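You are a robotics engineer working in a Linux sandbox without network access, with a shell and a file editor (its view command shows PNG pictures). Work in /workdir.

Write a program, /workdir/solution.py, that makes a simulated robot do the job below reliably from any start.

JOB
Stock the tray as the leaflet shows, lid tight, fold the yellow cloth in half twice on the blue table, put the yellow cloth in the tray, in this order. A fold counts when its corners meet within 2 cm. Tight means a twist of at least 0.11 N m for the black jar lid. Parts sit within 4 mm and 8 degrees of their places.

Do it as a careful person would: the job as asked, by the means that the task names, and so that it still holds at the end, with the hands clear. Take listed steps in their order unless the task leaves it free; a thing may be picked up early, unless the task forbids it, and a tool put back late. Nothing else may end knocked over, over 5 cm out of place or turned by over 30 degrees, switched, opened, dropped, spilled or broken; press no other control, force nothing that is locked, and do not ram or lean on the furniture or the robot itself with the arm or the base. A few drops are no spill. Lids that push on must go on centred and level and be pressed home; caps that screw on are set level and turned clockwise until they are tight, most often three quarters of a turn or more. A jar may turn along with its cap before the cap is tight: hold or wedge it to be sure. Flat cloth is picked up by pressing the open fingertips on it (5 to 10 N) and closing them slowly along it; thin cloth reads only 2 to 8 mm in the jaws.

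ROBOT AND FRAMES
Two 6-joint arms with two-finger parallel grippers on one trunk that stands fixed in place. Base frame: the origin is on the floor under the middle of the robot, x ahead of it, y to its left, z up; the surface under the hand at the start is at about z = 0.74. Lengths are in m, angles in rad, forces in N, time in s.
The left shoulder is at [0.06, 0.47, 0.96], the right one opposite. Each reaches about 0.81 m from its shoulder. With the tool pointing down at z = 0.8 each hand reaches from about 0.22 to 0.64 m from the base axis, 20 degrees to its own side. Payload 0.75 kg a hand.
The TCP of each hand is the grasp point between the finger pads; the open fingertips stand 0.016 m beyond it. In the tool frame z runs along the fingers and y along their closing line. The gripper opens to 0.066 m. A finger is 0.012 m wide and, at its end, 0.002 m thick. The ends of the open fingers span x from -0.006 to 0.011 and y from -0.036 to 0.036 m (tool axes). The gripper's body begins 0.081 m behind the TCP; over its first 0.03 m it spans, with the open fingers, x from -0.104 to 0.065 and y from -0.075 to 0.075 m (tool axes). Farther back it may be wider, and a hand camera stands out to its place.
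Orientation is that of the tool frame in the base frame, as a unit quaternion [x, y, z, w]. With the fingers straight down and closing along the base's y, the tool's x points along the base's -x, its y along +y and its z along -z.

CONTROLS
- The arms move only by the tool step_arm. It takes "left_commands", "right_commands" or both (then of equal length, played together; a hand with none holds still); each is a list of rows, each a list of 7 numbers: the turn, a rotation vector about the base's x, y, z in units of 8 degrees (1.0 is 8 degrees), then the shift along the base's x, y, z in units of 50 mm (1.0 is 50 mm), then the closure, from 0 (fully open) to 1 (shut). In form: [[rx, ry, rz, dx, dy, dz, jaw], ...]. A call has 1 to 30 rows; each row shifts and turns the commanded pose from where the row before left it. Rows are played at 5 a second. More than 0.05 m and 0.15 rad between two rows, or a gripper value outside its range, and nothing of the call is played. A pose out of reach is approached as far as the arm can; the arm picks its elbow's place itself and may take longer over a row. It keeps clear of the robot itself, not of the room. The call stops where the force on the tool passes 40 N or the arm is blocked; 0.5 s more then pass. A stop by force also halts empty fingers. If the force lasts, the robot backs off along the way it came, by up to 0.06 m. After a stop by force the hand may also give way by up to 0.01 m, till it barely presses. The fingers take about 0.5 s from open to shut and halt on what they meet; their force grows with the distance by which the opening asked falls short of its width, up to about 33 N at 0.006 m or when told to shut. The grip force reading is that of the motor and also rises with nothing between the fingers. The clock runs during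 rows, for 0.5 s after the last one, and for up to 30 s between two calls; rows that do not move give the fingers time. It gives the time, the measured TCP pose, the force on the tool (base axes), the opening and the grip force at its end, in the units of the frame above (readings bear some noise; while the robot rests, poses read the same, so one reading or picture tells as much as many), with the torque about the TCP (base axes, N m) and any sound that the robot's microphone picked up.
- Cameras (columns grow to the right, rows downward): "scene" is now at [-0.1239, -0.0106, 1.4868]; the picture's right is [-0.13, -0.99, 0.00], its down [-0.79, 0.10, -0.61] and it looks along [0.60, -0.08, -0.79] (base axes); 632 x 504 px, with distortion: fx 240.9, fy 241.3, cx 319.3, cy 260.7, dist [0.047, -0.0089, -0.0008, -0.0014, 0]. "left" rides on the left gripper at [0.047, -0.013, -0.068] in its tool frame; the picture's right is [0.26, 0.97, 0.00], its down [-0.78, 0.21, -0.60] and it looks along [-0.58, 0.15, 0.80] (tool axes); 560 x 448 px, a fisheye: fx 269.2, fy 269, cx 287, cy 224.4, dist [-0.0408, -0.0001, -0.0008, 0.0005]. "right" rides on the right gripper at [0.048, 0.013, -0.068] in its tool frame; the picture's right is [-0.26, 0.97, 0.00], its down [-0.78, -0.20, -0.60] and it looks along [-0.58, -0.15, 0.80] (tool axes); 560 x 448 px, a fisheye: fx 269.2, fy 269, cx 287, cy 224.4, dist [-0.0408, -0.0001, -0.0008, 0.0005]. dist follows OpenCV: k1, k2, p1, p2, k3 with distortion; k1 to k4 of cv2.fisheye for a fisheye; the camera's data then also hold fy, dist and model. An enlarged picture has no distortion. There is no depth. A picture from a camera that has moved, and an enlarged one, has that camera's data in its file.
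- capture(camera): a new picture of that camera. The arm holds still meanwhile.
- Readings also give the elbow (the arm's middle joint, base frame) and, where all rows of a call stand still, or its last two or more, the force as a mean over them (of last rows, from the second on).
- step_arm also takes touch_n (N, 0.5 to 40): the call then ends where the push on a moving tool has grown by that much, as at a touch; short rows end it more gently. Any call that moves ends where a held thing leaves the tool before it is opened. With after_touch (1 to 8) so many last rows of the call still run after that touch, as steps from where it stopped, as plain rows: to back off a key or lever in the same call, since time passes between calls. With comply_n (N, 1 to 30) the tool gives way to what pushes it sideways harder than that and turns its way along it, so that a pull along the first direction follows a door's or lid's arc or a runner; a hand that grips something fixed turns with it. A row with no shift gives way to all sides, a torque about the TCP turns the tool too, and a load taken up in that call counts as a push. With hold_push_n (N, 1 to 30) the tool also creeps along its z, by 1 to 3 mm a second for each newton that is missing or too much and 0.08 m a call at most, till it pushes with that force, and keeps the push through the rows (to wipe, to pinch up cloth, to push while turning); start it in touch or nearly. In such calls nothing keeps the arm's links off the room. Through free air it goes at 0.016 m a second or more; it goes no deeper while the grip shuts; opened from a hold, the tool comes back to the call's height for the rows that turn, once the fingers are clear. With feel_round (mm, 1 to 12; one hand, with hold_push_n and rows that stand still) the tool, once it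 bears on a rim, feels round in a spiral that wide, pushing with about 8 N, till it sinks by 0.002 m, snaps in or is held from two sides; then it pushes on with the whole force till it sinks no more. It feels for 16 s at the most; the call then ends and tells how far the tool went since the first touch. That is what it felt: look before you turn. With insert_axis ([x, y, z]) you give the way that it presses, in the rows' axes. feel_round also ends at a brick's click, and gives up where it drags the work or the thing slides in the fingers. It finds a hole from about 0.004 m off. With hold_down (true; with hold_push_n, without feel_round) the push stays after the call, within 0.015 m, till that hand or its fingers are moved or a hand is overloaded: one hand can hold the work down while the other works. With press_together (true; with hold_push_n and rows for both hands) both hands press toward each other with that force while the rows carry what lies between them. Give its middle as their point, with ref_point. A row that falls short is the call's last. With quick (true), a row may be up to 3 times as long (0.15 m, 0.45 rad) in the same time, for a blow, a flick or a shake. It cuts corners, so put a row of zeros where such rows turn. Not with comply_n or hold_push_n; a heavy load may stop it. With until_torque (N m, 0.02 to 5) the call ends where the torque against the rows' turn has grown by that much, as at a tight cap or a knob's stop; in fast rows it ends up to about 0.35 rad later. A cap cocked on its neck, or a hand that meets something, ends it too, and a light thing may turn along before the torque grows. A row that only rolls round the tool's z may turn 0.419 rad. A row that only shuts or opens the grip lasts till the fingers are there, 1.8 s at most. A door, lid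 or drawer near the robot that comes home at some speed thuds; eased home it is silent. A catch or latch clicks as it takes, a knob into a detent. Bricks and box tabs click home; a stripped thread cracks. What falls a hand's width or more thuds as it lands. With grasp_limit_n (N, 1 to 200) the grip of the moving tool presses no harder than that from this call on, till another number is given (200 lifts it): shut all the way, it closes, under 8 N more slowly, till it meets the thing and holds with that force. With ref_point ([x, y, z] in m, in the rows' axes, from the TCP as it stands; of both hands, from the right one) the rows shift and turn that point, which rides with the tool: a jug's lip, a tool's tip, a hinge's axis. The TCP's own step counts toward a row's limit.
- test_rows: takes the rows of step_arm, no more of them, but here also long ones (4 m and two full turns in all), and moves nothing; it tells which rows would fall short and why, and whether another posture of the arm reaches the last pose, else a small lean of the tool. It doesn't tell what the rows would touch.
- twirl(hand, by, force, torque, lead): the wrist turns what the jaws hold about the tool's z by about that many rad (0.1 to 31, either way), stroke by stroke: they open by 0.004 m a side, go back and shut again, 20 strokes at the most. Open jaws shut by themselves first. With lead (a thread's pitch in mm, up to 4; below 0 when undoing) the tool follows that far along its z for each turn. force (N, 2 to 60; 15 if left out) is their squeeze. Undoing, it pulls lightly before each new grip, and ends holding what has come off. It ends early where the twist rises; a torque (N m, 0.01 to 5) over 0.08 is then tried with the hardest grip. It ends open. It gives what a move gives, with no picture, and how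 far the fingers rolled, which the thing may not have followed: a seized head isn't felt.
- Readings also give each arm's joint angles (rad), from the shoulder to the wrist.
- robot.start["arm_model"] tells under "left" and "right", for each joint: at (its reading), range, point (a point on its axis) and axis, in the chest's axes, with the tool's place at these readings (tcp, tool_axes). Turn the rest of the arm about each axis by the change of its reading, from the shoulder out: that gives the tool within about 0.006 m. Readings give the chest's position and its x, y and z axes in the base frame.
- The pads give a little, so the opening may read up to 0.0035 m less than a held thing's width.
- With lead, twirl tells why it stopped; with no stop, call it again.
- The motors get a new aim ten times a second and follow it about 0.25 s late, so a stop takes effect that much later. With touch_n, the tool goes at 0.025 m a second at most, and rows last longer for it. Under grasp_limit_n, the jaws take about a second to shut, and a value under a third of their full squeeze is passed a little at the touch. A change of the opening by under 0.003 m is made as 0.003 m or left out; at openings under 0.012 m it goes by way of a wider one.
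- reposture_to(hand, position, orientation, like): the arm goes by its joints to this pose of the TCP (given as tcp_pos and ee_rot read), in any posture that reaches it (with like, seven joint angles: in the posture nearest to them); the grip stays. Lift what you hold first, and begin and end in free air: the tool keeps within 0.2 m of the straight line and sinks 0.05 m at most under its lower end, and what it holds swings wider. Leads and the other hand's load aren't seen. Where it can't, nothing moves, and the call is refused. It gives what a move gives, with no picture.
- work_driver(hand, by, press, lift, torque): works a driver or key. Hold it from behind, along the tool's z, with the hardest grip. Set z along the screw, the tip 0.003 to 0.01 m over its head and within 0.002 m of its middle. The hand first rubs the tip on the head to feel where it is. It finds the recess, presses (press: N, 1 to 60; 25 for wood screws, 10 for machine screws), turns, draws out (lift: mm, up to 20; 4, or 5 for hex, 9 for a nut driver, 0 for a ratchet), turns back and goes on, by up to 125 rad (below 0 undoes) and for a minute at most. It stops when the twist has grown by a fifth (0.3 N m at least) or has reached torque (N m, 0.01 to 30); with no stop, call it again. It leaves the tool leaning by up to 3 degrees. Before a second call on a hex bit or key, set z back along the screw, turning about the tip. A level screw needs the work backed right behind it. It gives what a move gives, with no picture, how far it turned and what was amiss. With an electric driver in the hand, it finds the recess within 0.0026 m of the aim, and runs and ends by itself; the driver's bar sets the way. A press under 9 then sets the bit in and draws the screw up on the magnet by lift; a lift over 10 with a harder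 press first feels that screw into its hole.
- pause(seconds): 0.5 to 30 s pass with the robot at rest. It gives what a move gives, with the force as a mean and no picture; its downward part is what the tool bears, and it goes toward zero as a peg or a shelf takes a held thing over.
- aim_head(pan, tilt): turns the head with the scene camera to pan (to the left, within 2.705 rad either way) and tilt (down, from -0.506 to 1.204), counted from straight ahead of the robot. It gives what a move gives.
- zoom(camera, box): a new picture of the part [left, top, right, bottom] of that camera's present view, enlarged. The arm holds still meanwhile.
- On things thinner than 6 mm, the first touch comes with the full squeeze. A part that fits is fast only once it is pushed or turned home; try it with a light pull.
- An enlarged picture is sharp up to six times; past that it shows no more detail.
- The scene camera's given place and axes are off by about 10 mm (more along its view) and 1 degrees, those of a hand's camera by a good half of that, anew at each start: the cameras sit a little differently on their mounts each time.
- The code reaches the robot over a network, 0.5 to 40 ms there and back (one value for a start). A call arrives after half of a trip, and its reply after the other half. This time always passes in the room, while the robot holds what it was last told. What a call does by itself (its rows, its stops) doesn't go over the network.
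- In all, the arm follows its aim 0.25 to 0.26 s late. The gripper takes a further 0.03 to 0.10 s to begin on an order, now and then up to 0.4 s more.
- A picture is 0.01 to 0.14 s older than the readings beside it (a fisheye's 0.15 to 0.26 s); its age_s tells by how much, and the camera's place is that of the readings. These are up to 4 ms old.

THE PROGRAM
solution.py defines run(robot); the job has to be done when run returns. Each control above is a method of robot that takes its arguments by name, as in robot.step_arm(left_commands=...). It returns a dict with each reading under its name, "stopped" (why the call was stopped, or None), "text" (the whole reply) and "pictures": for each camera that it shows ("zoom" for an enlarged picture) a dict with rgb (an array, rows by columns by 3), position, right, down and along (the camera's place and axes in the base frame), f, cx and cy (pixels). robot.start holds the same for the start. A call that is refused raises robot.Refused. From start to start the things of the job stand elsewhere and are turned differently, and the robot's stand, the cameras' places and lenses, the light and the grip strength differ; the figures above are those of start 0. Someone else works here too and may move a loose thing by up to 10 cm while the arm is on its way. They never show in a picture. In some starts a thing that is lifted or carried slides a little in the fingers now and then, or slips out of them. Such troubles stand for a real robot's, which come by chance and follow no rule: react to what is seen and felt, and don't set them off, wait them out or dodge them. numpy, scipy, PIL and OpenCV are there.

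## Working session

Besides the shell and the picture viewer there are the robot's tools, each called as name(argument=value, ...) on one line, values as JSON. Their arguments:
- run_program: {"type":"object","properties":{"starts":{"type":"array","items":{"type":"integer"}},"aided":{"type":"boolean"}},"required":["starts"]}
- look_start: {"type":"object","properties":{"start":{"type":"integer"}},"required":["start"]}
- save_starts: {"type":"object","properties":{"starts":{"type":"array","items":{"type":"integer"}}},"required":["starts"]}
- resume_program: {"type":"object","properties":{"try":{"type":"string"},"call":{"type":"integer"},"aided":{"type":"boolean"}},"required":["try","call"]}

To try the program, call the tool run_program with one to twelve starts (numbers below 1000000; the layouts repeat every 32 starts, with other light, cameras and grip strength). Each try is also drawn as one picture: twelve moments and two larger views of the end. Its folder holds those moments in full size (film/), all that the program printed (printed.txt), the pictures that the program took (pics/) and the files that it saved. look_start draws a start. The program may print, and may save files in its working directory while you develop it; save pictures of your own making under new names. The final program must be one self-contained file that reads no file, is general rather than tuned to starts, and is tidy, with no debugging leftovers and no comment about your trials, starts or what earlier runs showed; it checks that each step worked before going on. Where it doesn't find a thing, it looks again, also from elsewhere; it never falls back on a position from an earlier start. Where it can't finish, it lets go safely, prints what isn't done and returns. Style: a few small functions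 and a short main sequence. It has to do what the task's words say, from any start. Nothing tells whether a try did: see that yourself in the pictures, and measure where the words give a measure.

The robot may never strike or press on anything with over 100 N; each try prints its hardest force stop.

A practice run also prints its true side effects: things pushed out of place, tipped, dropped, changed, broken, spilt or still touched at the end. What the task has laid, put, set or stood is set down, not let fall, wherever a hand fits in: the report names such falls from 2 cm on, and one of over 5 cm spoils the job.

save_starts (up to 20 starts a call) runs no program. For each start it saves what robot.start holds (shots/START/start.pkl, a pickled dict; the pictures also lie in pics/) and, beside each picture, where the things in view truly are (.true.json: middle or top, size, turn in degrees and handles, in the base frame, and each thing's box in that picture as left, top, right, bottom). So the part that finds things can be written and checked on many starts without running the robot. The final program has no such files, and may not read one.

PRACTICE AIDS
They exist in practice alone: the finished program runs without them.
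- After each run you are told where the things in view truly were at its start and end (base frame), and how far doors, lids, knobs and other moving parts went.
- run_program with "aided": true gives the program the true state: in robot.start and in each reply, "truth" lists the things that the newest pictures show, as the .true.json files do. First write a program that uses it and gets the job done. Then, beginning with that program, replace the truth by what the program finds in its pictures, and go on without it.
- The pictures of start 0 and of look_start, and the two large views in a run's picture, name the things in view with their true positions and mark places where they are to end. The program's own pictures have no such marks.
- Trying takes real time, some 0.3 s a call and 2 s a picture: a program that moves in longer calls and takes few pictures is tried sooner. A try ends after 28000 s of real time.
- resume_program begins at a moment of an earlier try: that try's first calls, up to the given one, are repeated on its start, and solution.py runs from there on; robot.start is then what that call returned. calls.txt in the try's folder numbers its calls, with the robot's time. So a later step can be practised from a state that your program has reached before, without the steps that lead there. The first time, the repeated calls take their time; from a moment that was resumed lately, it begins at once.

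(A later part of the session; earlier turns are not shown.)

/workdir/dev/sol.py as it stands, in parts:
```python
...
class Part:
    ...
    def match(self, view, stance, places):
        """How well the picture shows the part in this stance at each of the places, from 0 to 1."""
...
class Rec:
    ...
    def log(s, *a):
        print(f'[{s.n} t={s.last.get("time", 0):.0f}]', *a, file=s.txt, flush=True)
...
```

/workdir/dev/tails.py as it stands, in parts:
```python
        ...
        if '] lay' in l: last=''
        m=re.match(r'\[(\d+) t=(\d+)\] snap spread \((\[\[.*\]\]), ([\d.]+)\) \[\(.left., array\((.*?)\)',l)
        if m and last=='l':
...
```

```bash
cd /workdir && cat exp/fold2.py | head -60; ls runs | tail -40 | tr '\n' ' '; ls runs/019_start8 | grep -v '^p0' | tr '\n' ' '; grep -v "\] move\|\] press" runs/019_start8/log.txt | cut -c1-220 | head -30; cat dev/snapn.py
```

```text
def gaps():
    c=np.array(truth('yellow cloth')['own_corners']); return [round(1000*length(c[i]-c[j])) for i,j in ((0,1),(1,2),(2,3),(3,0),(0,2),(1,3))]
def shot(b,name,c=None,r=0.2):
    v=b.look(np.array(truth('yellow cloth')['centre']) if c is None else c,r); t=truth('yellow cloth')
    trace('shot',name,cloth_truth(),gaps(),[a.width for a in b.arms])
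    img=np.uint8(v.rgb).copy(); px=lambda p:tuple(int(round(u)) for u in v.project(p))
    for k,c in enumerate(t['own_corners']): cv2.circle(img,px(c),2,(0,255,0),-1); cv2.putText(img,f'{k}',px(np.add(c,(-0.015,0.0,0))),0,0.45,(0,255,0),1,cv2.LINE_AA)
    cv2.putText(img,f'{REC.n} {name} {gaps()}',(3,16),0,0.55,(255,255,255),2,cv2.LINE_AA); draw('snap',img)
def gather_pose(b,arm,at,along,span):
    things,best=b.obstacles(),(np.inf,None)
    for lean in (0,10,20,-10,-20,28,36):
        for side in (90,-90):
            heading=bearing(along)+side
            pose=tool(level(at),heading,lean)@frame(-TIPS)
            roll=abs(wrapped(heading-bearing(at-arm.shoulder)))/90
            best=min(best,(effort(arm,pose,span,things)+abs(lean)/12+roll,pose),key=lambda b:b[0])
    return best[1]
def touch(b,arm,pose,span,force):
    arm.closure=1-span/OPEN
    b.travel(arm,arm.within_reach(raised(pose,0.06))); arm.move(raised(pose,0.03)); arm.lower(raised(pose,0.006)); arm.press(force)
    trace('touch',arm.side,fingertips(arm),np.round((fingertips(arm)-apply(pose,TIPS))*1000,1),np.round(pose[:3,2],2))
def gather(b,places,along,span=0.04):
    for arm,at in places.items(): touch(b,arm,gather_pose(b,arm,at,along,span),span,7)
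    cs=np.linspace(1-span/OPEN,1,8)[1:].tolist()+[1.0]*3
    r=b.robot.step_arm(**{a.side+'_commands':[[0.0]*6+[c] for c in cs] for a in places},hold_push_n=7,insert_axis=[0,0,-1.0])
    for a in places: a.reply=r; a.closure=1.0
    trace('gathered',[(fingertips(a),a.width,a.force) for a in places],r['stopped'])
def iron(b,arm,tip,out):
    touch(b,arm,gather_pose(b,arm,tip-0.032*out,out,0.05),0.006,3)
    cs=np.linspace(arm.closure,1-0.044/OPEN,7)[1:]; arm.closure=float(cs[-1])
    arm.press(3,[arm.nudge(out*0.019/6)[:6]+[float(c)] for c in cs]+arm.rest(2))
    arm.move(raised(arm.pose,0.03),shifted(arm.pose,(0.05,0.08,0.1)))
def run(robot):
    b=resumed(robot); L,R=b.arms
    set_down(b); release(L); b.park(); o=see_cloth(b); shot(b,'flat')
    tip=o.points[(o.points@(-1,1,0)).argmax()]
    iron(b,L,tip,unit((-1,1,0))); shot(b,'ironed')
    b.park(); o=see_cloth(b); box,size=o.box(b.desk); trace('box',box[:3,3],bearing(box[:3,0]),size)
    X,Y=box[:3,0],box[:3,1]
    local=apply(inv(box),o.points); near=np.median(local[(abs(local[:,1])<0.12)&(local[:,0]<0),0])
    at={a:apply(box,(near+0.16,a.sign*(size[1]/2-0.015),0)) for a in b.arms}
    gather(b,at,X); shot(b,'gathered')
    turns={a:upright(a) for a in b.arms}; p={a:level(fingertips(a)) for a in b.arms}
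    guide({a:[p[a]+z*UP+x*X for x,z in ((0,0.05),(0,0.19),(-0.2,0.18))] for a in b.arms},turns,0.12); shot(b,'hang',r=0.25)
    guide({a:[p[a]+z*UP+x*X for x,z in ((-0.17,0.15),(-0.02,0.05),(0.01,0.012))] for a in b.arms},turns,0.1)
    release(L,R); b.park(); o=see_cloth(b); shot(b,'fold1'); checkpoint(b,'fold1')
    box,size=o.box(b.desk); trace('box',box[:3,3],bearing(box[:3,0]),size); X,Y=box[:3,0],box[:3,1]
    gather(b,{L:box[:3,3]},Y,0.05); shot(b,'gathered2')
    turns={L:upright(L)}; p=level(fingertips(L))
    guide({L:[p+z*UP+y*Y for y,z in ((0,0.05),(0,0.19),(0.12,0.18))]},turns,0.12); shot(b,'hang2',r=0.25)
    guide({L:[p+z*UP+y*Y for y,z in ((0.09,0.15),(-0.06,0.05),(-0.09,0.014))]},turns,0.1)
    release(L); b.park(); shot(b,'fold2',r=0.13); checkpoint(b,'fold2')
    o=see_cloth(b); box,size=o.box(b.desk); trace('box',box[:3,3],bearing(box[:3,0]),size)
    inner=pinch(b,R,Spot(apply(box,(0,-size[1]/2,0)),-box[:3,1]),4)
    if inner is None: return
    turn={R:upright(R,wrapped(bearing(b.tray.pose[:3,0])-bearing(box[:3,0])))}; well=b.tray.pose@frame((*Tray.WELL,Tray.FLOOR))
    guide({R:[level(inner+0.04*box[:3,1],0.1),level(inner+0.04*box[:3,1],0.19),apply(well,(0,0.07,0.18))]},turn,0.12); shot(b,'hang3',r=0.2)
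    guide({R:[apply(well,(0,y,z)) for y,z in ((0.07,0.13),(0.0,0.07),(-0.045,0.015))]},turn,0.08); release(R); b.park(); shot(b,'end',r=0.13)
018_start0 019_start8 020_start0 020_start1 020_start18 020_start2 020_start22 020_start3 020_start4 020_start5 020_start6 020_start7 020_start8 020_start9 021_start6 022_start0 022_start1 022_start18 022_start2 022_start22 022_start3 022_start4 022_start5 022_start6 022_start7 022_start8 022_start9 023_start0 024_start0 024_start1 024_start18 024_start2 024_start22 024_start3 024_start4 024_start5 024_start6 024_start7 024_start8 024_start9 0160_snap.png 0170_snap.png 0188_snap.png 0190_snap.png 0196_fold1.state 0196_snap.png 0205_snap.png 0207_snap.png 0211_fold2.state 0211_snap.png 0227_snap.png 0231_snap.png calls.txt film film.png log.pkl log.txt pics printed.txt solution.py [160 t=222] shot flat ([[0.361, -0.088, 0.741], [0.356, 0.221, 0.741], [0.658, 0.233, 0.748], [0.612, -0.046, 0.745]], 0.94) [309, 302, 283, 255, 437, 370] [0.0349, 0.0355]
[167 t=232] touch left [0.3755 0.2054 0.7401] [-0.1  1.   0.1] [ 0.  0. -1.]
[170 t=236] shot ironed ([[0.342, -0.067, 0.741], [0.335, 0.243, 0.741], [0.64, 0.252, 0.749], [0.591, -0.027, 0.745]], 0.95) [310, 305, 283, 252, 437, 372] [0.0437, 0.0355]
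[172 t=238] box [0.4895 0.0973 0.742 ] 1.8357745409011845 [0.3269 0.3208]
[179 t=248] touch left [0.4829 0.2422 0.7411] [ 0.3 -0.3  1.1] [ 0. -0. -1.]
[186 t=258] touch right [ 0.4942 -0.0463  0.7434] [2.2 1.8 3.4] [-0.01  0.17 -0.98]
[187 t=262] gathered [(array([0.4842, 0.2417, 0.7411]), 0.0022, array([-0.1,  0.9,  9.8])), (array([ 0.4964, -0.0405,  0.743 ]), 0.0022, array([ 0.1, -0.2,  9.8]))] None
[188 t=262] shot gathered ([[0.371, -0.073, 0.741], [0.349, 0.238, 0.741], [0.629, 0.257, 0.749], [0.582, -0.02, 0.745]], 0.86) [312, 281, 281, 218, 419, 348] [0.0022, 0.0022]
[190 t=266] shot hang ([[0.295, -0.071, 0.785], [0.283, 0.235, 0.779], [0.29, 0.248, 0.772], [0.3, -0.043, 0.782]], 0.11) [306, 16, 291, 29, 319, 279] [0.0022, 0.0022]
[196 t=279] shot fold1 ([[0.395, -0.072, 0.741], [0.373, 0.234, 0.744], [0.382, 0.247, 0.741], [0.411, -0.049, 0.751]], 0.49) [307, 16, 298, 30, 319, 286] [0.0351, 0.0351]
[196 t=279] box [0.4411 0.0915 0.742 ] 2.9038190841674805 [0.166  0.3255]
[203 t=289] touch left [0.4425 0.0917 0.7407] [1.4 0.2 0.7] [ 0.  0. -1.]
[204 t=293] gathered [(array([0.4426, 0.09  , 0.7408]), 0.0027, array([-2.3,  1.9, 10.5]))] None
[205 t=293] shot gathered2 ([[0.397, -0.053, 0.741], [0.375, 0.211, 0.741], [0.386, 0.232, 0.741], [0.412, -0.031, 0.751]], 0.43) [265, 24, 264, 28, 285, 245] [0.0027, 0.0351]
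[207 t=297] shot hang2 ([[0.405, 0.208, 0.77], [0.415, 0.245, 0.78], [0.421, 0.23, 0.745], [0.417, 0.205, 0.788]], 0.09) [40, 39, 50, 22, 37, 41] [0.0025, 0.0351]
[211 t=306] shot fold2 ([[0.376, 0.111, 0.747], [0.388, 0.129, 0.741], [0.396, 0.158, 0.742], [0.396, 0.097, 0.744]], 0.27) [22, 30, 61, 25, 51, 33] [0.0346, 0.0351]
[212 t=306] box [0.4502 0.0706 0.742 ] -0.3897552490234375 [0.1647 0.1822]
[215 t=311] spot right [ 0.4496 -0.0205  0.742 ] 0.0 (array([0., 5., 6.]), 0.0)
[222 t=319] closed [ 5.6 -6.  -0.8]
[225 t=320] pinch right [ 0.4496 -0.0155  0.748 ] -90 [ 0.17  0.09 -0.98] width 0.0052 inner [0.4499 0.0398 0.7476] tips [0.4508 0.0388 0.7603] truth ([[0.374, 0.123, 0.746], [0.387, 0.139, 0.741], [0.395, 0.17, 0.742], 
[227 t=324] shot hang3 ([[0.393, -0.163, 0.8], [0.407, -0.143, 0.799], [0.411, -0.137, 0.766], [0.409, -0.156, 0.822]], 0.08) [24, 34, 59, 28, 46, 26] [0.0346, 0.005]
[231 t=332] shot end ([[0.382, -0.195, 0.749], [0.389, -0.173, 0.75], [0.392, -0.149, 0.747], [0.399, -0.205, 0.754]], 0.25) [23, 24, 57, 20, 47, 34] [0.0346, 0.0349]
import sys,glob,cv2,numpy as np,re
# snapn.py run cols scale names(comma) starts...
run,cols,scale,names=sys.argv[1],int(sys.argv[2]),float(sys.argv[3]),sys.argv[4].split(','); imgs=[]
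for s in sys.argv[5:]:
    s,_,rng=s.partition(':'); lo,hi=map(int,rng.split('-')) if rng else (0,1e9)
    d=f'/workdir/runs/{run}_start{s}'
    for l in open(d+'/log.txt'):
        m=re.match(r'\[(\d+) t=(\d+)\] snap (\w+)',l)
        if m and m.group(3) in names and lo<=int(m.group(1))<=hi:
            i=cv2.imread(f'{d}/{int(m.group(1)):04d}_snap.png'); i=cv2.resize(i,None,fx=scale,fy=scale,interpolation=cv2.INTER_AREA); cv2.putText(i,s,(4,i.shape[0]-6),0,0.7,(0,255,255),2); imgs.append(i)
h=max(i.shape[0] for i in imgs); w=max(i.shape[1] for i in imgs); out=np.zeros((h*-(-len(imgs)//cols),w*cols,3),np.uint8)
for k,i in enumerate(imgs): out[k//cols*h:k//cols*h+i.shape[0],k%cols*w:k%cols*w+i.shape[1]]=i
cv2.imwrite('/tmp/m.png',out); print(out.shape,len(imgs))
```

```bash
cd /workdir && python3 dev/snapn.py 024 4 0.62 fold1,fold2,end 0 2 4 9 22 2>&1 | tail -2
```

```text
(936, 1568, 3) 11
```

View /tmp/m.png

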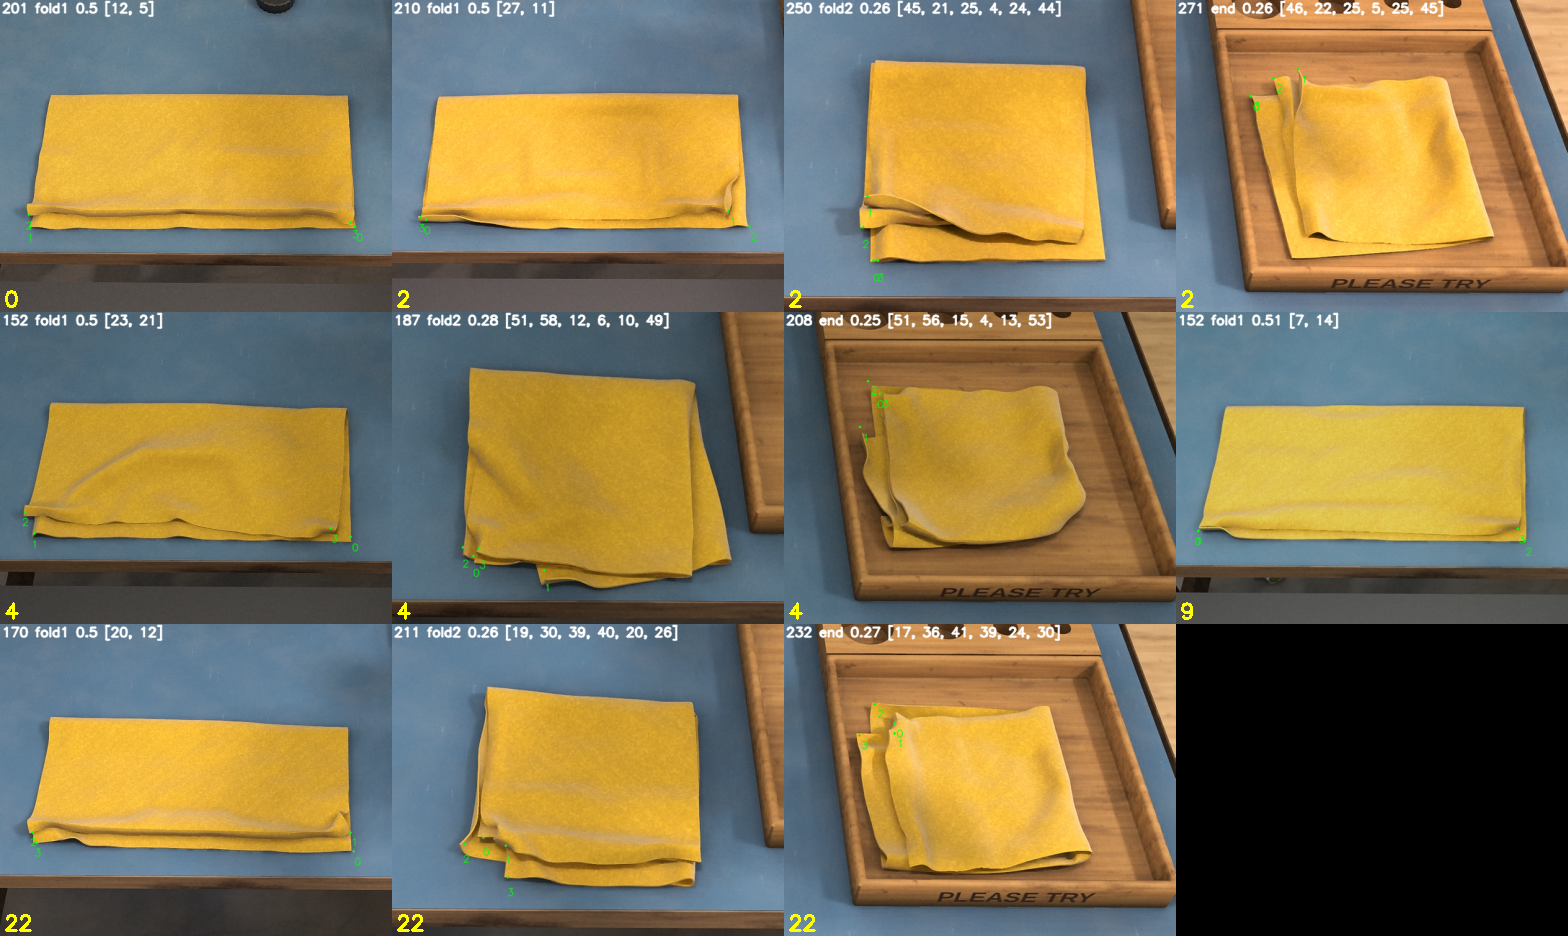

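```bash
cd /workdir && python3 - <<'E'
import cv2,glob,numpy as np
fs=sorted(glob.glob('runs/019_start8/*_snap.png'))[:8]
im=[cv2.resize(cv2.imread(f),None,fx=0.62,fy=0.62,interpolation=cv2.INTER_AREA) for f in fs]
h=max(i.shape[0] for i in im); w=max(i.shape[1] for i in im)
out=np.zeros((2*h,4*w,3),np.uint8)
for k,i in enumerate(im): out[k//4*h:k//4*h+i.shape[0],k%4*w:k%4*w+i.shape[1]]=i
cv2.imwrite('/tmp/m2.png',out)
E
```

```text
(no output)
```

View /tmp/m2.png

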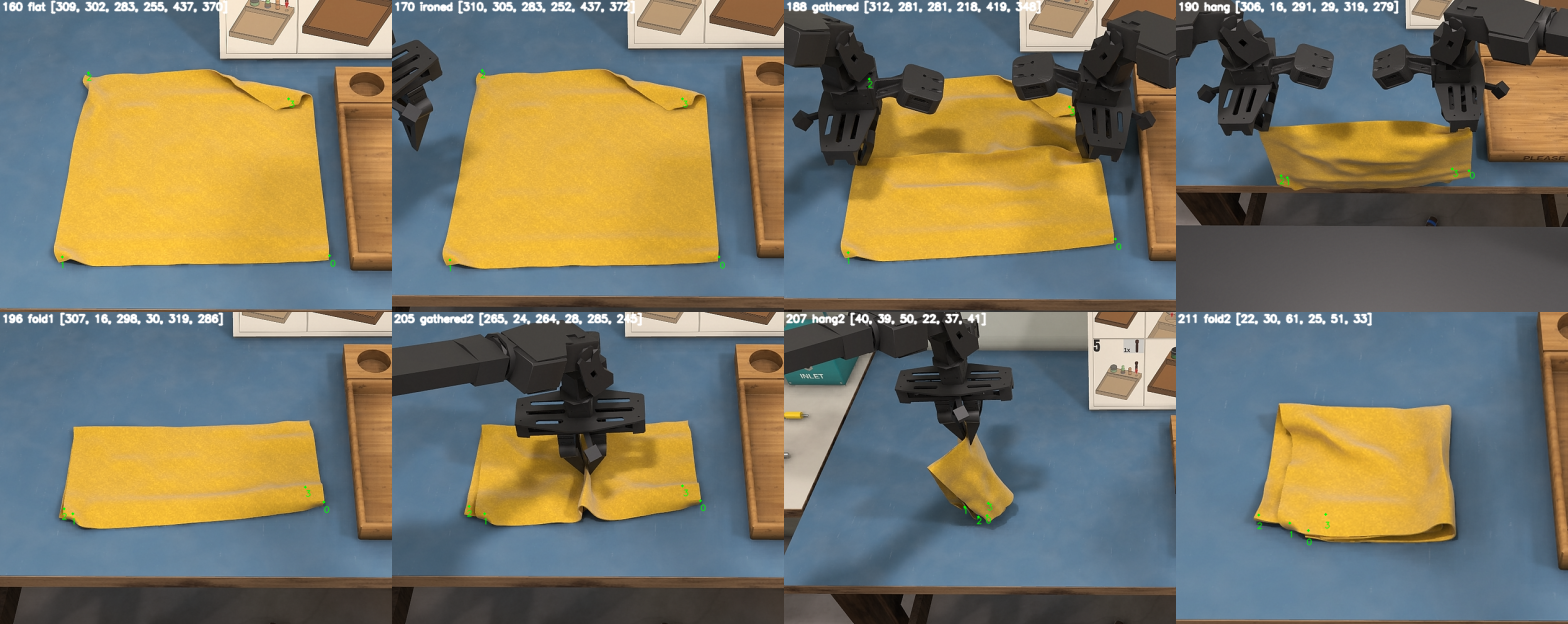

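```bash
cd /workdir && cat > dev/spotstats.py <<'E'
import sys,glob,re,numpy as np
R={}
for run in sys.argv[1:]:
  for d in sorted(glob.glob(f'runs/{run}_start*')):
    for l in open(d+'/log.txt'):
        m=re.match(r'\[(\d+) t=\d+\] spot (\w+) \[([^\]]*)\] \[([^\]]*)\] ([\d.]+)',l)
        if m: R.setdefault((m.group(2),d),[]).append([*map(float,m.group(3).split())][:2]+[*map(float,m.group(4).split())][:2]+[float(m.group(5))])
for side in ('left','right'):
    A=np.concatenate([np.array(v) for k,v in R.items() if k[0]==side]); A=A[(A[:,4]<1.3)&(abs(A[:,2:4]).max(1)<12)]
    print(side,len(A),A[:,2:4].mean(0),A[:,2:4].std(0))
    for lo,hi in ((0.2,0.33),(0.33,0.45),(0.45,0.7)):
        B=A[(A[:,0]>lo)&(A[:,0]<hi)]; print('  x',lo,hi,len(B),B[:,2:4].mean(0).round(1),B[:,2:4].std(0).round(1))
E
python3 dev/spotstats.py 022 024; python3 dev/snapn.py 024 7 0.36 spread 1 5 18
```

```text
left 89 [-0.24719101 -2.42696629] [2.3573023  1.96536094]
  x 0.2 0.33 33 [ 1.2 -1.9] [2. 2.]
  x 0.33 0.45 27 [-0.4 -2.4] [1.9 2.1]
  x 0.45 0.7 29 [-1.8 -3.1] [2.1 1.6]
right 104 [-0.55769231 -0.625     ] [2.00876408 1.76606636]
  x 0.2 0.33 28 [ 0.5 -0.4] [1.2 2.3]
  x 0.33 0.45 52 [-0.4 -1. ] [1.7 1.4]
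  x 0.45 0.7 24 [-2.  -0.1] [2.5 1.6]
(724, 1596, 3) 22
```

View /tmp/m.png

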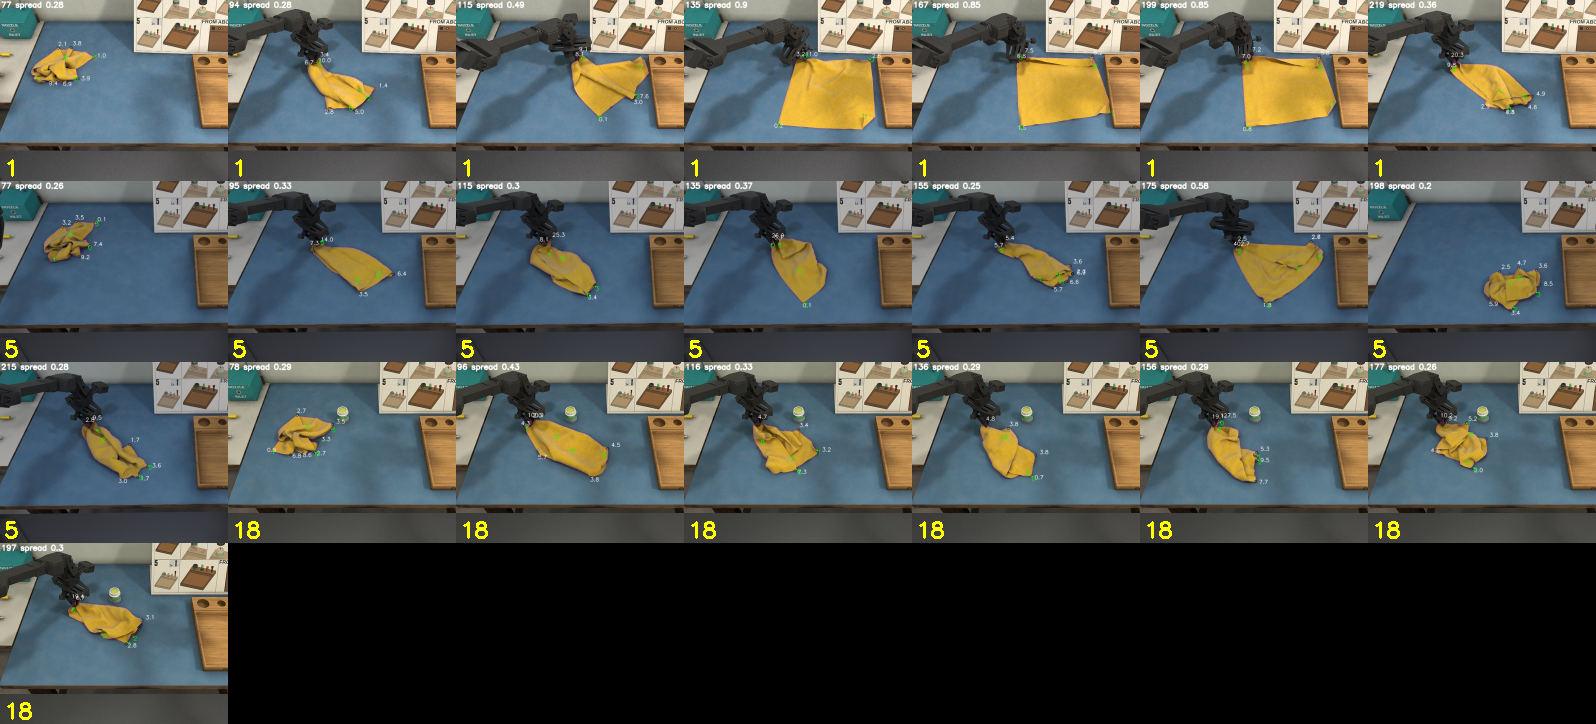

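```bash
cd /workdir && cat > dev/flats.py <<'E'
import sys,glob,cv2,numpy as np,re
imgs=[]
for run in sys.argv[2:]:
  for d in sorted(glob.glob(f'runs/{run}_start*')):
    for l in open(d+'/log.txt'):
        m=re.match(r'\[(\d+) t=(\d+)\] snap spread \((\[\[.*\]\]), ([\d.]+)\)',l)
        if m and float(m.group(4))>float(sys.argv[1]):
            i=cv2.imread(f'{d}/{int(m.group(1)):04d}_snap.png')[90:400,170:560]; i=cv2.resize(i,None,fx=0.68,fy=0.68,interpolation=cv2.INTER_AREA)
            cv2.putText(i,d[5:].replace('start','')+':'+m.group(1)+' '+m.group(4),(4,i.shape[0]-6),0,0.5,(0,255,255),1); imgs.append(i)
cols=6;h=max(i.shape[0] for i in imgs); w=max(i.shape[1] for i in imgs); out=np.zeros((h*-(-len(imgs)//cols),w*cols,3),np.uint8)
for k,i in enumerate(imgs): out[k//cols*h:k//cols*h+i.shape[0],k%cols*w:k%cols*w+i.shape[1]]=i
cv2.imwrite('/tmp/m.png',out); print(out.shape,len(imgs))
E
python3 dev/flats.py 0.8 022 024
```

```text
(1055, 1590, 3) 29
```

View /tmp/m.png

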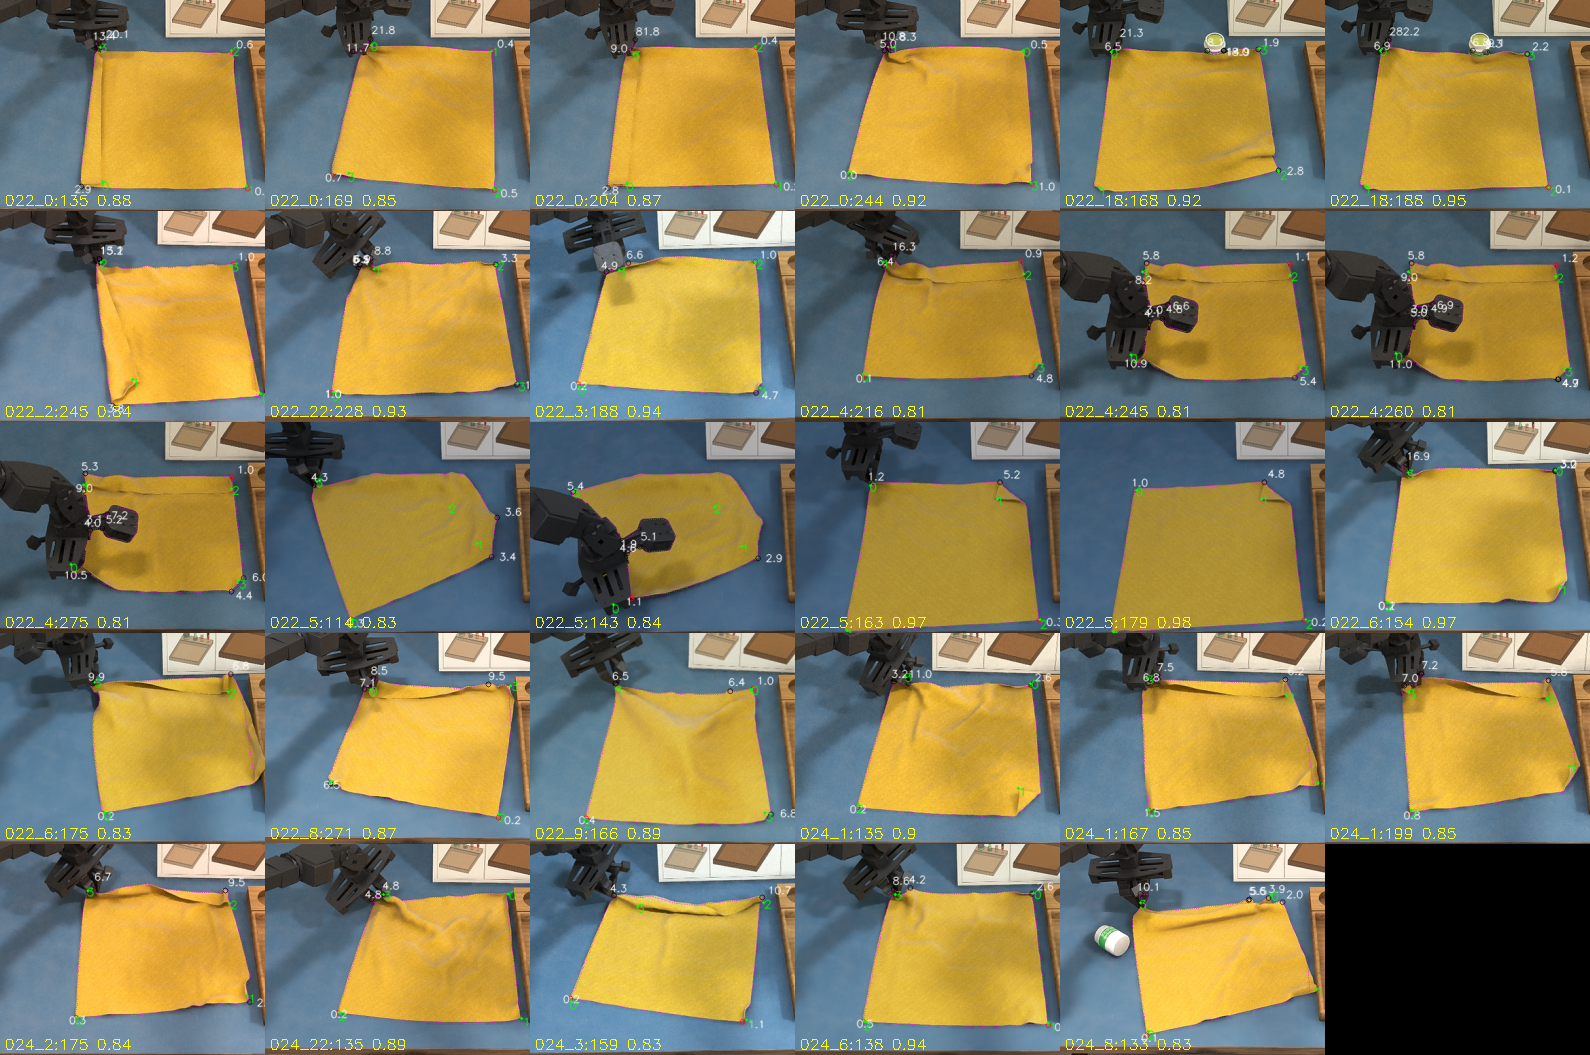

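```bash
cd /workdir && cat > dev/history.py <<'E'
import sys,glob,re,numpy as np
for run in sys.argv[1:]:
  for d in sorted(glob.glob(f'runs/{run}_start*')):
    out=[];last=None
    for l in open(d+'/log.txt'):
        m=re.match(r'\[(\d+) t=(\d+)\] snap (\w+) \((\[\[.*\]\]), ([\d.]+)\)',l)
        if m:
            C=np.array(eval(m.group(4))); last=C; sh=float(m.group(5))
            if m.group(3)=='spread':
                s=f'<{m.group(1)}:{sh}'
                if sh>0.8:
                    near=np.argsort(C[:,0])[:2]; nl,nr=near[np.argsort(-C[near,1])]
                    s+=f' near {nl}{nr} {1000*np.linalg.norm(C[nl]-C[nr]):.0f}'
                out.append(s+'>')
            if m.group(3)=='fold1': out.append('FOLD '+l.split(') ')[1].split(' [(')[0].strip()); break
        m=re.match(r'\[(\d+) t=\d+\] pinch (\w+) \[([^\]]*)\] (-?\d+) .*width ([\d.e-]+)',l)
        if m and last is not None:
            p=np.array([*map(float,m.group(3).split())]); dd=np.linalg.norm(last[:,:2]-p[:2],axis=1); k=dd.argmin()
            out.append(f'{m.group(2)[0].upper()}{k}@{1000*dd[k]:.0f}w{1000*float(m.group(5)):.1f}')
    print(d[5:],' '.join(out))
E
python3 dev/history.py 022 024
```

```text
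022_start0 <76:0.29> L3@10w2.2 <94:0.38> R2@8w1.8 <114:0.8> R2@9w1.7 <135:0.88 near 01 243> L0@25w2.0 R1@11w1.6 <169:0.85 near 32 249> L3@18w2.3 R2@11w2.0 <204:0.87 near 01 252> L1@12w2.5 <223:0.39> R0@9w2.3 <244:0.92 near 23 310> L2@9w1.6 R3@14w2.0 FOLD [311, 8, 299, 8, 304, 306] []
022_start1 <76:0.28> L3@10w1.7 <94:0.37> L2@58w2.3 <114:0.33> R3@42w1.7 <137:0.51> L2@7w2.0 R3@50w2.6 <174:0.63> L1@8w2.0 R0@105w0.0 <203:0.69> R3@112w2.0 <225:0.45> L0@10w0.0 L1@10w1.7 <258:0.48> R3@81w2.3
022_start18 <78:0.29> L1@14w2.2 <96:0.46> R3@91w2.4 <118:0.58> L0@15w2.0 R3@20w0.0 <147:0.58> R3@16w1.8 <168:0.92 near 12 308> R3@12w2.2 <188:0.95 near 12 310> L1@8w1.5 R2@11w1.3 FOLD [11, 301, 18, 318, 307, 312] []
022_start2 <77:0.28> L1@12w2.3 <95:0.38> R3@90w2.7 <116:0.55> R3@91w2.0 <137:0.47> R2@11w0.0 <152:0.48> R2@10w2.3 <173:0.74> L3@12w0.0 L0@91w1.6 <205:0.3> L2@5w2.7 <224:0.3> R3@11w2.7 <245:0.84 near 10 219> R1@45w2.3
022_start22 <75:0.3> L1@13w2.8 <92:0.41> L0@68w7.4 <112:0.33> L0@14w1.5 <132:0.33> L2@99w2.2 <152:0.22> L1@11w1.9 <172:0.35> R0@36w2.5 <193:0.44> R2@14w0.0 <207:0.44> R2@12w1.9 <228:0.93 near 03 313> L0@11w1.9 R3@12w1.5 FOLD [11, 305, 17, 306, 310, 301] []
022_start3 <80:0.29> L1@26w2.5 <97:0.4> R3@25w2.0 <118:0.49> R2@15w0.0 <133:0.49> R2@14w2.3 <153:0.75> L3@13w2.0 R2@7w2.5 <188:0.94 near 01 310> L0@9w0.6 R1@9w1.7 <223:0.45> R2@42w2.3 <245:0.34> R1@65w0.0
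022_start4 <77:0.31> L1@7w2.3 <95:0.37> R0@43w0.0 <110:0.29> R3@9w1.1 <131:0.34> R2@38w2.4 <153:0.79> L0@17w1.4 R3@26w0.0 <181:0.8> L1@29w7.7 R2@30w1.7 <216:0.81 near 03 307> L0@13w1.9 R3@33w0.0 <245:0.81 near 03 299> R3@33w0.0 <260:0.81 near 03 296> R3@32w0.0 <275:0.81 near 03 294> L1@28w2.8
022_start5 <77:0.26> L3@10w2.0 <94:0.37> R1@37w1.6 <114:0.83 near 01 258> L0@9w1.6 R1@42w0.0 <143:0.84 near 01 250> R1@40w2.0 <163:0.97 near 32 318> L3@10w0.0 <179:0.98 near 32 317> L3@8w0.8 R2@14w1.6 <213:0.32> R1@27w2.3 <234:0.28> R3@35w2.0 <254:0.33> R0@41w3.1
022_start6 <80:0.31> L3@8w1.5 <98:0.44> R1@73w1.9 <119:0.7> R0@11w0.0 <133:0.7> R0@12w2.4 <154:0.97 near 21 294> R2@7w1.9 <175:0.83 near 01 293> L0@8w1.6 <195:0.28> R2@11w6.2 <216:0.35> R2@1w1.6 <236:0.4> R3@15w2.0
022_start7 <79:0.26> L1@13w2.5 <97:0.42> R3@92w0.0 <111:0.42> R3@94w1.9 <131:0.61> L0@13w1.8 R3@12w1.6 FOLD [13, 307, 9, 301, 308, 300] []
022_start8 <76:0.3> L1@3w2.3 <94:0.38> L0@12w1.8 R3@56w0.0 <123:0.37> R3@68w3.1 <144:0.62> R1@10w2.3 <165:0.76> L3@26w0.4 <181:0.77> L3@22w0.0 <196:0.78> L3@22w0.7 R2@32w2.2 <230:0.31> L0@9w2.0 <250:0.24> R2@8w2.2 <271:0.87 near 12 304> L1@13w2.0 R2@15w2.2 FOLD [17, 300, 7, 306, 312, 294] []
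022_start9 <78:0.32> L1@15w2.2 <96:0.5> R3@84w2.2 <117:0.52> R0@11w0.0 <131:0.52> R0@9w0.0 <145:0.51> R0@9w1.8 <166:0.89 near 23 304> L2@14w1.8 R3@18w1.5 FOLD [308, 12, 304, 16, 315, 296] []
024_start0 <76:0.29> L1@27w2.0 <94:0.37> R3@30w8.2 <115:0.48> R2@25w2.6 <134:0.71> L1@35w2.0 R0@52w8.6 <166:0.67> L2@32w2.0 R3@33w1.8 FOLD [313, 12, 310, 5, 314, 309] []
024_start1 <77:0.28> L3@30w2.9 <94:0.28> R1@36w4.3 <115:0.49> R0@24w4.6 <135:0.9 near 21 280> L3@37w2.0 R2@29w5.5 <167:0.85 near 01 303> L3@19w2.0 R0@30w2.9 <199:0.85 near 21 286> L2@26w2.3 <219:0.36> L0@40w1.7
024_start18 <78:0.29> L1@30w1.8 <96:0.43> L3@22w2.6 <116:0.33> L3@118w2.9 <136:0.29> L3@21w2.2 <156:0.29> L2@87w5.5 <177:0.26> L0@23w2.2 <197:0.3> L2@14w3.3
024_start2 <76:0.28> L1@29w2.0 <93:0.35> L3@27w2.0 <113:0.35> R1@88w2.0 <134:0.57> R1@61w3.9 <154:0.57> R2@26w2.0 <175:0.84 near 01 298> L0@28w2.3 R1@22w5.1 FOLD [290, 27, 314, 11, 311, 293] []
024_start22 <76:0.3> L3@29w2.8 <93:0.35> R1@39w2.2 <114:0.44> R0@29w2.2 <135:0.89 near 21 317> L2@29w2.2 R1@35w2.2 FOLD [20, 310, 12, 309, 312, 307] []
024_start3 <80:0.29> L1@29w1.8 <98:0.39> L3@45w1.8 <118:0.36> R1@18w2.1 <138:0.52> R2@20w2.1 <159:0.83 near 01 312> L0@13w2.3 R1@16w2.3 FOLD [314, 13, 316, 12, 317, 313] []
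024_start4 <77:0.31> L1@11w2.0 <95:0.44> R3@81w2.3 <117:0.56> L2@15w2.0 R3@4w1.6 FOLD [306, 23, 297, 21, 317, 287] []
024_start5 <77:0.26> L3@25w2.7 <95:0.33> L2@26w2.7 <115:0.3> L3@16w4.7 <135:0.37> L2@26w2.0 <155:0.25> R3@69w2.3 <175:0.58> L3@22w8.6 <198:0.2> L1@73w2.7 <215:0.28> L3@26w3.1
024_start6 <79:0.31> L3@11w2.0 <97:0.28> R1@26w2.7 <118:0.49> R0@14w2.3 <138:0.94 near 21 315> L2@12w1.9 R1@17w1.9 FOLD [17, 296, 6, 311, 309, 298] []
024_start7 <79:0.26> L3@28w2.9 <97:0.28> R0@61w2.5 <119:0.51> R0@30w2.1 <140:0.78> L2@31w2.2 R1@32w2.1 FOLD [16, 301, 12, 310, 312, 299] []
024_start8 <76:0.3> L1@21w2.2 <94:0.46> L3@27w1.8 <114:0.32> R0@11w5.9 <133:0.83 near 21 306> L2@27w2.9 R1@37w2.9 FOLD [10, 291, 18, 311, 295, 307] []
024_start9 <78:0.32> L1@18w2.0 <96:0.47> R0@86w2.2 <116:0.65> L0@18w2.7 R3@21w2.0 FOLD [7, 312, 14, 309, 315, 306] []
```

```bash
cd /workdir && cat > dev/tipcrops.py <<'E'
import sys,glob,re,numpy as np,cv2,pickle
# crops of the diagonal-opposite corner after a shake-out by a true corner
imgs=[]
for run in sys.argv[1:]:
  for d in sorted(glob.glob(f'runs/{run}_start*')):
    n=0
    for l in open(d+'/log.txt'):
        m=re.match(r'\[(\d+) t=(\d+)\] snap spread \((\[\[.*\]\]), ([\d.]+)\) \[.*\] \[\(\'left\', array\(\[([^\]]*)\]',l)
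        if m:
            C=np.array(eval(m.group(3))); h=np.array(eval('['+m.group(5)+']')); dd=np.linalg.norm(C[:,:2]-h[:2],axis=1); k=dd.argmin(); o=(k+2)%4
            if dd[k]<0.03 and dd[o]>0.35 and float(m.group(4))<0.62 and h[0]>0.55 and h[1]>0.17:
                img=cv2.imread(f'{d}/{int(m.group(1)):04d}_snap.png')
                g=(img[...,1]==255)&(img[...,0]==0)&(img[...,2]==0)
                g=cv2.erode(np.uint8(g),np.ones((3,3))); yy,xx=np.nonzero(g)
                if not len(yy): continue
                j=(xx+yy).argmax(); x,y=xx[j],yy[j]
                raw=cv2.imread(f'{d}/p{int(m.group(1)):04d}_zoom.png')
                c=cv2.resize(raw[max(y-45,0):y+35,max(x-45,0):x+35],(190,190),interpolation=cv2.INTER_CUBIC); cv2.circle(c,(107,107),2,(0,255,0),-1)
                cv2.putText(c,f'{d[5:].replace("start","")}:{m.group(1)} {dd[o]*1000:.0f}',(2,184),0,0.45,(0,255,255),1); imgs.append(c)
cols=8; out=np.zeros((190*-(-len(imgs)//cols),190*cols,3),np.uint8)
for k,i in enumerate(imgs): out[k//cols*190:k//cols*190+190,k%cols*190:k%cols*190+190]=i
cv2.imwrite('/tmp/m.png',out); print(len(imgs))
E
python3 dev/tipcrops.py 020 022 024
```

```text
32
```

View /tmp/m.png

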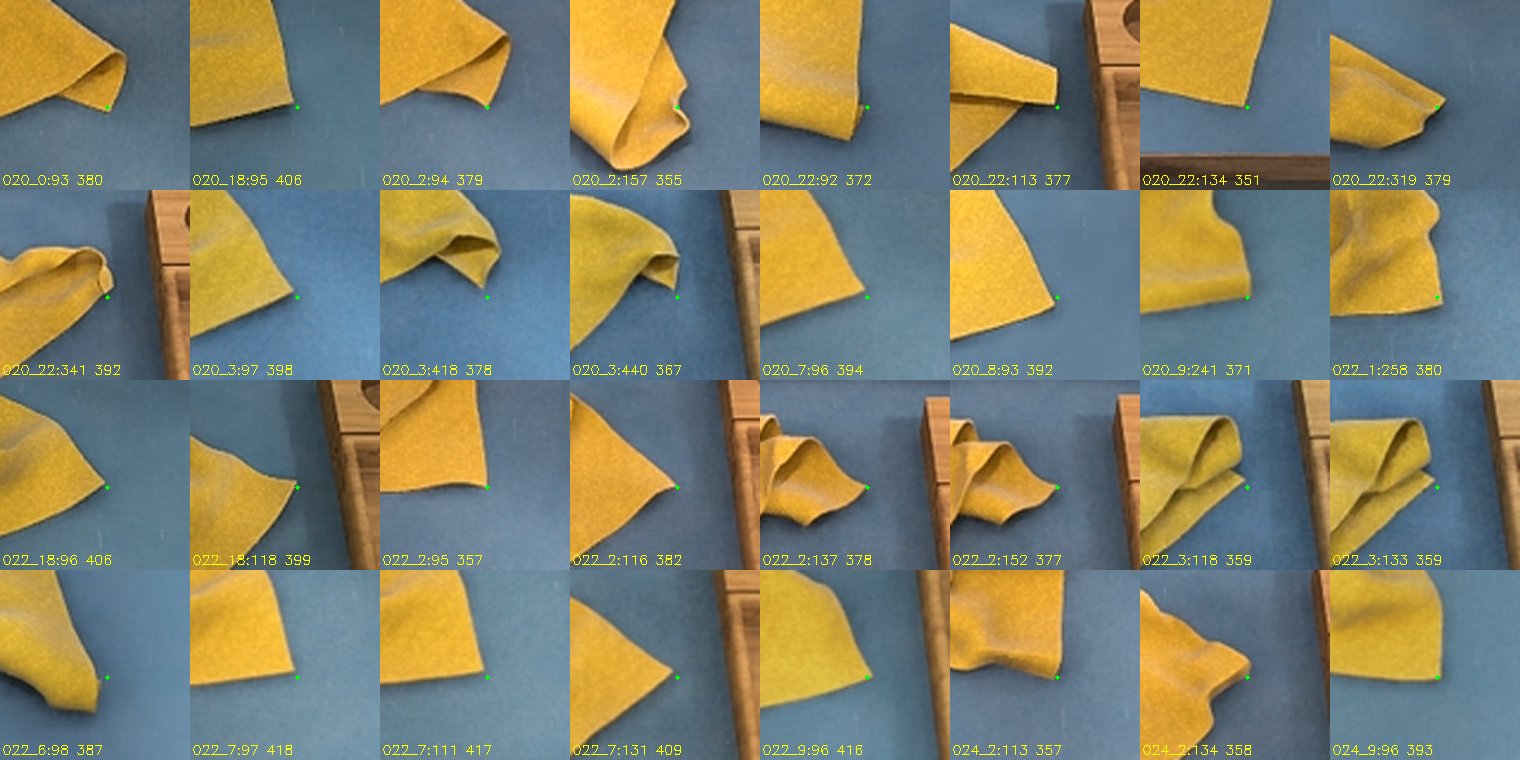

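```bash
cd /workdir && cp src/85_handling.py dev/old85d.txt && cp src/80_cloth.py dev/old80d.txt && sed -n 1,60p src/70_stock.py && cat dev/apart.py dev/chk85.py dev/brief.py
```

```text
# ---------------------------------------------------------------- stocking the tray

DEPTH = 0.02  # of the holes
LID_RESTS = 0.047  # how high on the jar the loose lid rests
PLAY = 0.016  # how much wider than a part the fingers open


def opening(part, play=PLAY):
    return min(2 * part.girth(part.grip) + play, OPEN)


def effort(arm, pose, width, things):
    """The cost of working at this pose: infinite where the arm cannot get or the hand does not fit."""
    if arm.stretch(pose) > REACH:
        return np.inf
    room = min(clearance(raised(pose, up), width, things) for up in (0, 0.03))
    if room < 0.003:
        return np.inf
    return arm.strain(pose) + 0.1 * arm.strain(arm.within_reach(raised(pose, 0.06))) + 0.01 / min(room, 0.02)


def holds(part, pose):
    """Ways to take the part at this pose: (lean, tool pose) for the fingers round its gripping height."""
    if pose[2, 2] > 0.5:
        ways = [(lean, heading) for lean in (0, 10, 20, 30, 36, 42) for heading in range(0, 360, 15)]
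    else:
        ways = [(lean, bearing(pose[:3, 2]) + flip) for lean in (-40, -35, -28, -20, 0, 15, 30, 50) for flip in (0, 180)]
    return [(lean, tool(apply(pose, UP * part.grip), heading, lean) @ frame(-PINCH)) for lean, heading in ways]


def best_placing(arm, part, held, goals, things):
    """The cheapest of the goal poses for a part with this pose in the tool: (cost, tool pose)."""
    poses = [goal @ inv(held) for goal in goals]
    return min(((effort(arm, pose, opening(part, 0.008), things), pose) for pose in poses), key=lambda p: p[0])


def best_move(bench, arm, part, pose, goals):
    """The cheapest way for an arm to take the part at `pose` to one of the goals: (cost, tool pose to take it)."""
    things, best, placings = bench.obstacles(part), (np.inf, None), {}
    for lean, hand in holds(part, pose):
        cost = effort(arm, hand, opening(part), things) + abs(lean) / 15
        if cost < best[0]:
            key = lean if pose[2, 2] > 0.5 else hand.tobytes()
            if key not in placings:
                placings[key] = best_placing(arm, part, inv(hand) @ pose, goals, things)[0]
            best = min(best, (cost + placings[key], hand), key=lambda b: b[0])
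    return best


def spins(pose):
    return [pose @ frame(turn=np.radians(spin) * UP) for spin in range(0, 360, 15)]


def seat(bench, part):
    """The part's pose when it is in its place."""
    if part.name == "lid":
        return frame(bench.tray.hole("jar") + (LID_RESTS - DEPTH) * UP)
    return frame(bench.tray.hole(part.name) - DEPTH * UP)


import sys,re; sys.path.insert(0,'/workdir/dev')
from clothview import *
G=np.stack(np.meshgrid(np.arange(-0.13,0.08,0.004),np.arange(-0.084,0.085,0.004),np.arange(-0.25,0.02,0.004),indexing='ij'),-1).reshape(-1,3)
def pts(w): d=hand_distance(G,w); return G[(d<=0)&(d>-0.004)]
def apart(a,wa,b,wb):
    P=pts(wa); d=hand_distance(apply(inv(b)@a,P),wb); k=d.argmin(); return round(d[k]*1e3), P[k].round(3), apply(inv(b)@a,P[k]).round(3)
if __name__=='__main__':
    for s,ns in ((0,(300,303,305)),(7,(190,191,192)),(18,(249,250)),(22,(287,288)),(8,(332,)),(9,(228,229))):
        d=f'runs/022_start{s}'; log=load(d); b=state(d,'clear')
        for n in ns:
            for a in b.arms: a.reply=log[n][3]
            print(s,n,round(b.left.pose[2,3],3),apart(b.left.pose,b.left.width,b.right.pose,b.right.width), re.search(r'z of: (\[[^\]]*\])',log[n][3]['text']).group(1))
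    for d in (0.1,0.11,0.12):
        for ll,lr in ((30,0),(35,0),(40,0),(45,0),(30,-10),(35,-10),(40,-10),(35,-5),(40,-5)):
            L=tool((0,0,0),0,ll)@frame(-TIPS); R=tool((d,0,0),0,lr)@frame(-TIPS); L2=tool((0,0,0),180,-ll)@frame(-TIPS)
            print(d,ll,lr,[apart(L,0.04,raised(R,up),0.04)[0] for up in (0,0.03,0.06)],'flipped',[apart(L2,0.04,raised(R,up),0.04)[0] for up in (0,0.03,0.06)], round(apply(L2,BODY)[:,2].min(),3))
import sys,os,re; sys.path.insert(0,'/workdir/dev')
os.environ['TRACE']='1'
from clothview import *
from apart import apart
import sol,time
for s in (0,7,22,18,9):
    run=f'runs/022_start{s}'; b=state(run,'clear'); log=load(run)
    snaps=[(int(m.group(1)),m.group(2)) for l in open(run+'/log.txt') if (m:=re.match(r'\[(\d+) t=\d+\] snap (\w+)',l))]
    print(s); things=b.obstacles()
    for n,name in snaps:
        view=lambda n: View(withpics(run,log[n])['pictures']['zoom'],b.correction)
        if name=='spread' and s==7:
            o=Outline(b,view(n)); t=time.process_time()
            print(bool(free_edge(b,o))); best_chord(b,o,None); best_chord(b,o,Tip(b.spot(0.28,0.38),None,1)); print('cpu',round(time.process_time()-t,1))
        if name=='fold1':
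            o=Outline(b,view(n-1),height=0.004); end=o.end(-b.desk[:3,1])
            for insets,leans in [((0.032,0.009),(39,-10)),((0.022,0.009),(34,-8))]:
                picks=[pinching(b,arm,o.on_end(end,arm.sign,inset),2,bearing(end.pose[:3,0])+90,lean,things) for arm,inset,lean in zip(b.arms,insets,leans)]
                print(round(end.width,3),[round(p.cost,1) for p in picks],[p.spot.at for p in picks],[apart(picks[0].pose,0.044,picks[1].pose@frame((0,0,-u)),0.044)[0] for u in (0,0.03,0.06,0.09)])
        if name=='fold2':
            o=Outline(b,view(n-1),height=0.008); end=o.end(b.desk[:3,0]); spot=o.on_end(end,1,end.width/2)
            print('stow',spot.at,pinching(b,b.right,spot,4,bearing(spot.out)+90,12,things).cost)
import sys,re,glob
run=sys.argv[1]
for s in sys.argv[2:]:
    out=[]
    for l in open(f'/workdir/runs/{run}_start{s}/log.txt'):
        m=re.match(r'\[(\d+) t=(\d+)\] (\w+) ?(.*)',l)
        if not m: continue
        n,t,k,r=m.groups()
        if k=='variant': out.append(r)
        if k=='step': out.append(f'\n  {n} t{t} step {r}:')
        if k=='pinch': out.append(r[0].upper()+re.search(r'width (\S+)',r).group(1)[3:])
        if k=='snap':
            name=r.split(' (')[0][:10]
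            o=re.search(r'\]\], ([\d.]+)\) (\[[^\]]*\])',r)
            if name=='spread': out.append(f'open {o.group(1)}')
            elif name!='lay': out.append(('\n  ' if name!='held' else '')+f'{n} {name} {o.group(1)} {o.group(2)}')
        if k=='chord': out.append('['+re.sub(r'array|np.float64|\s+|(?<=\.\d\d)\d+',lambda m:' ' if m.group(0).isspace() else '',r)+']')
        if k in('trailing','end','trouble','apart'): out.append(f'<{k} {r}>')
    print(s,' '.join(out))
```

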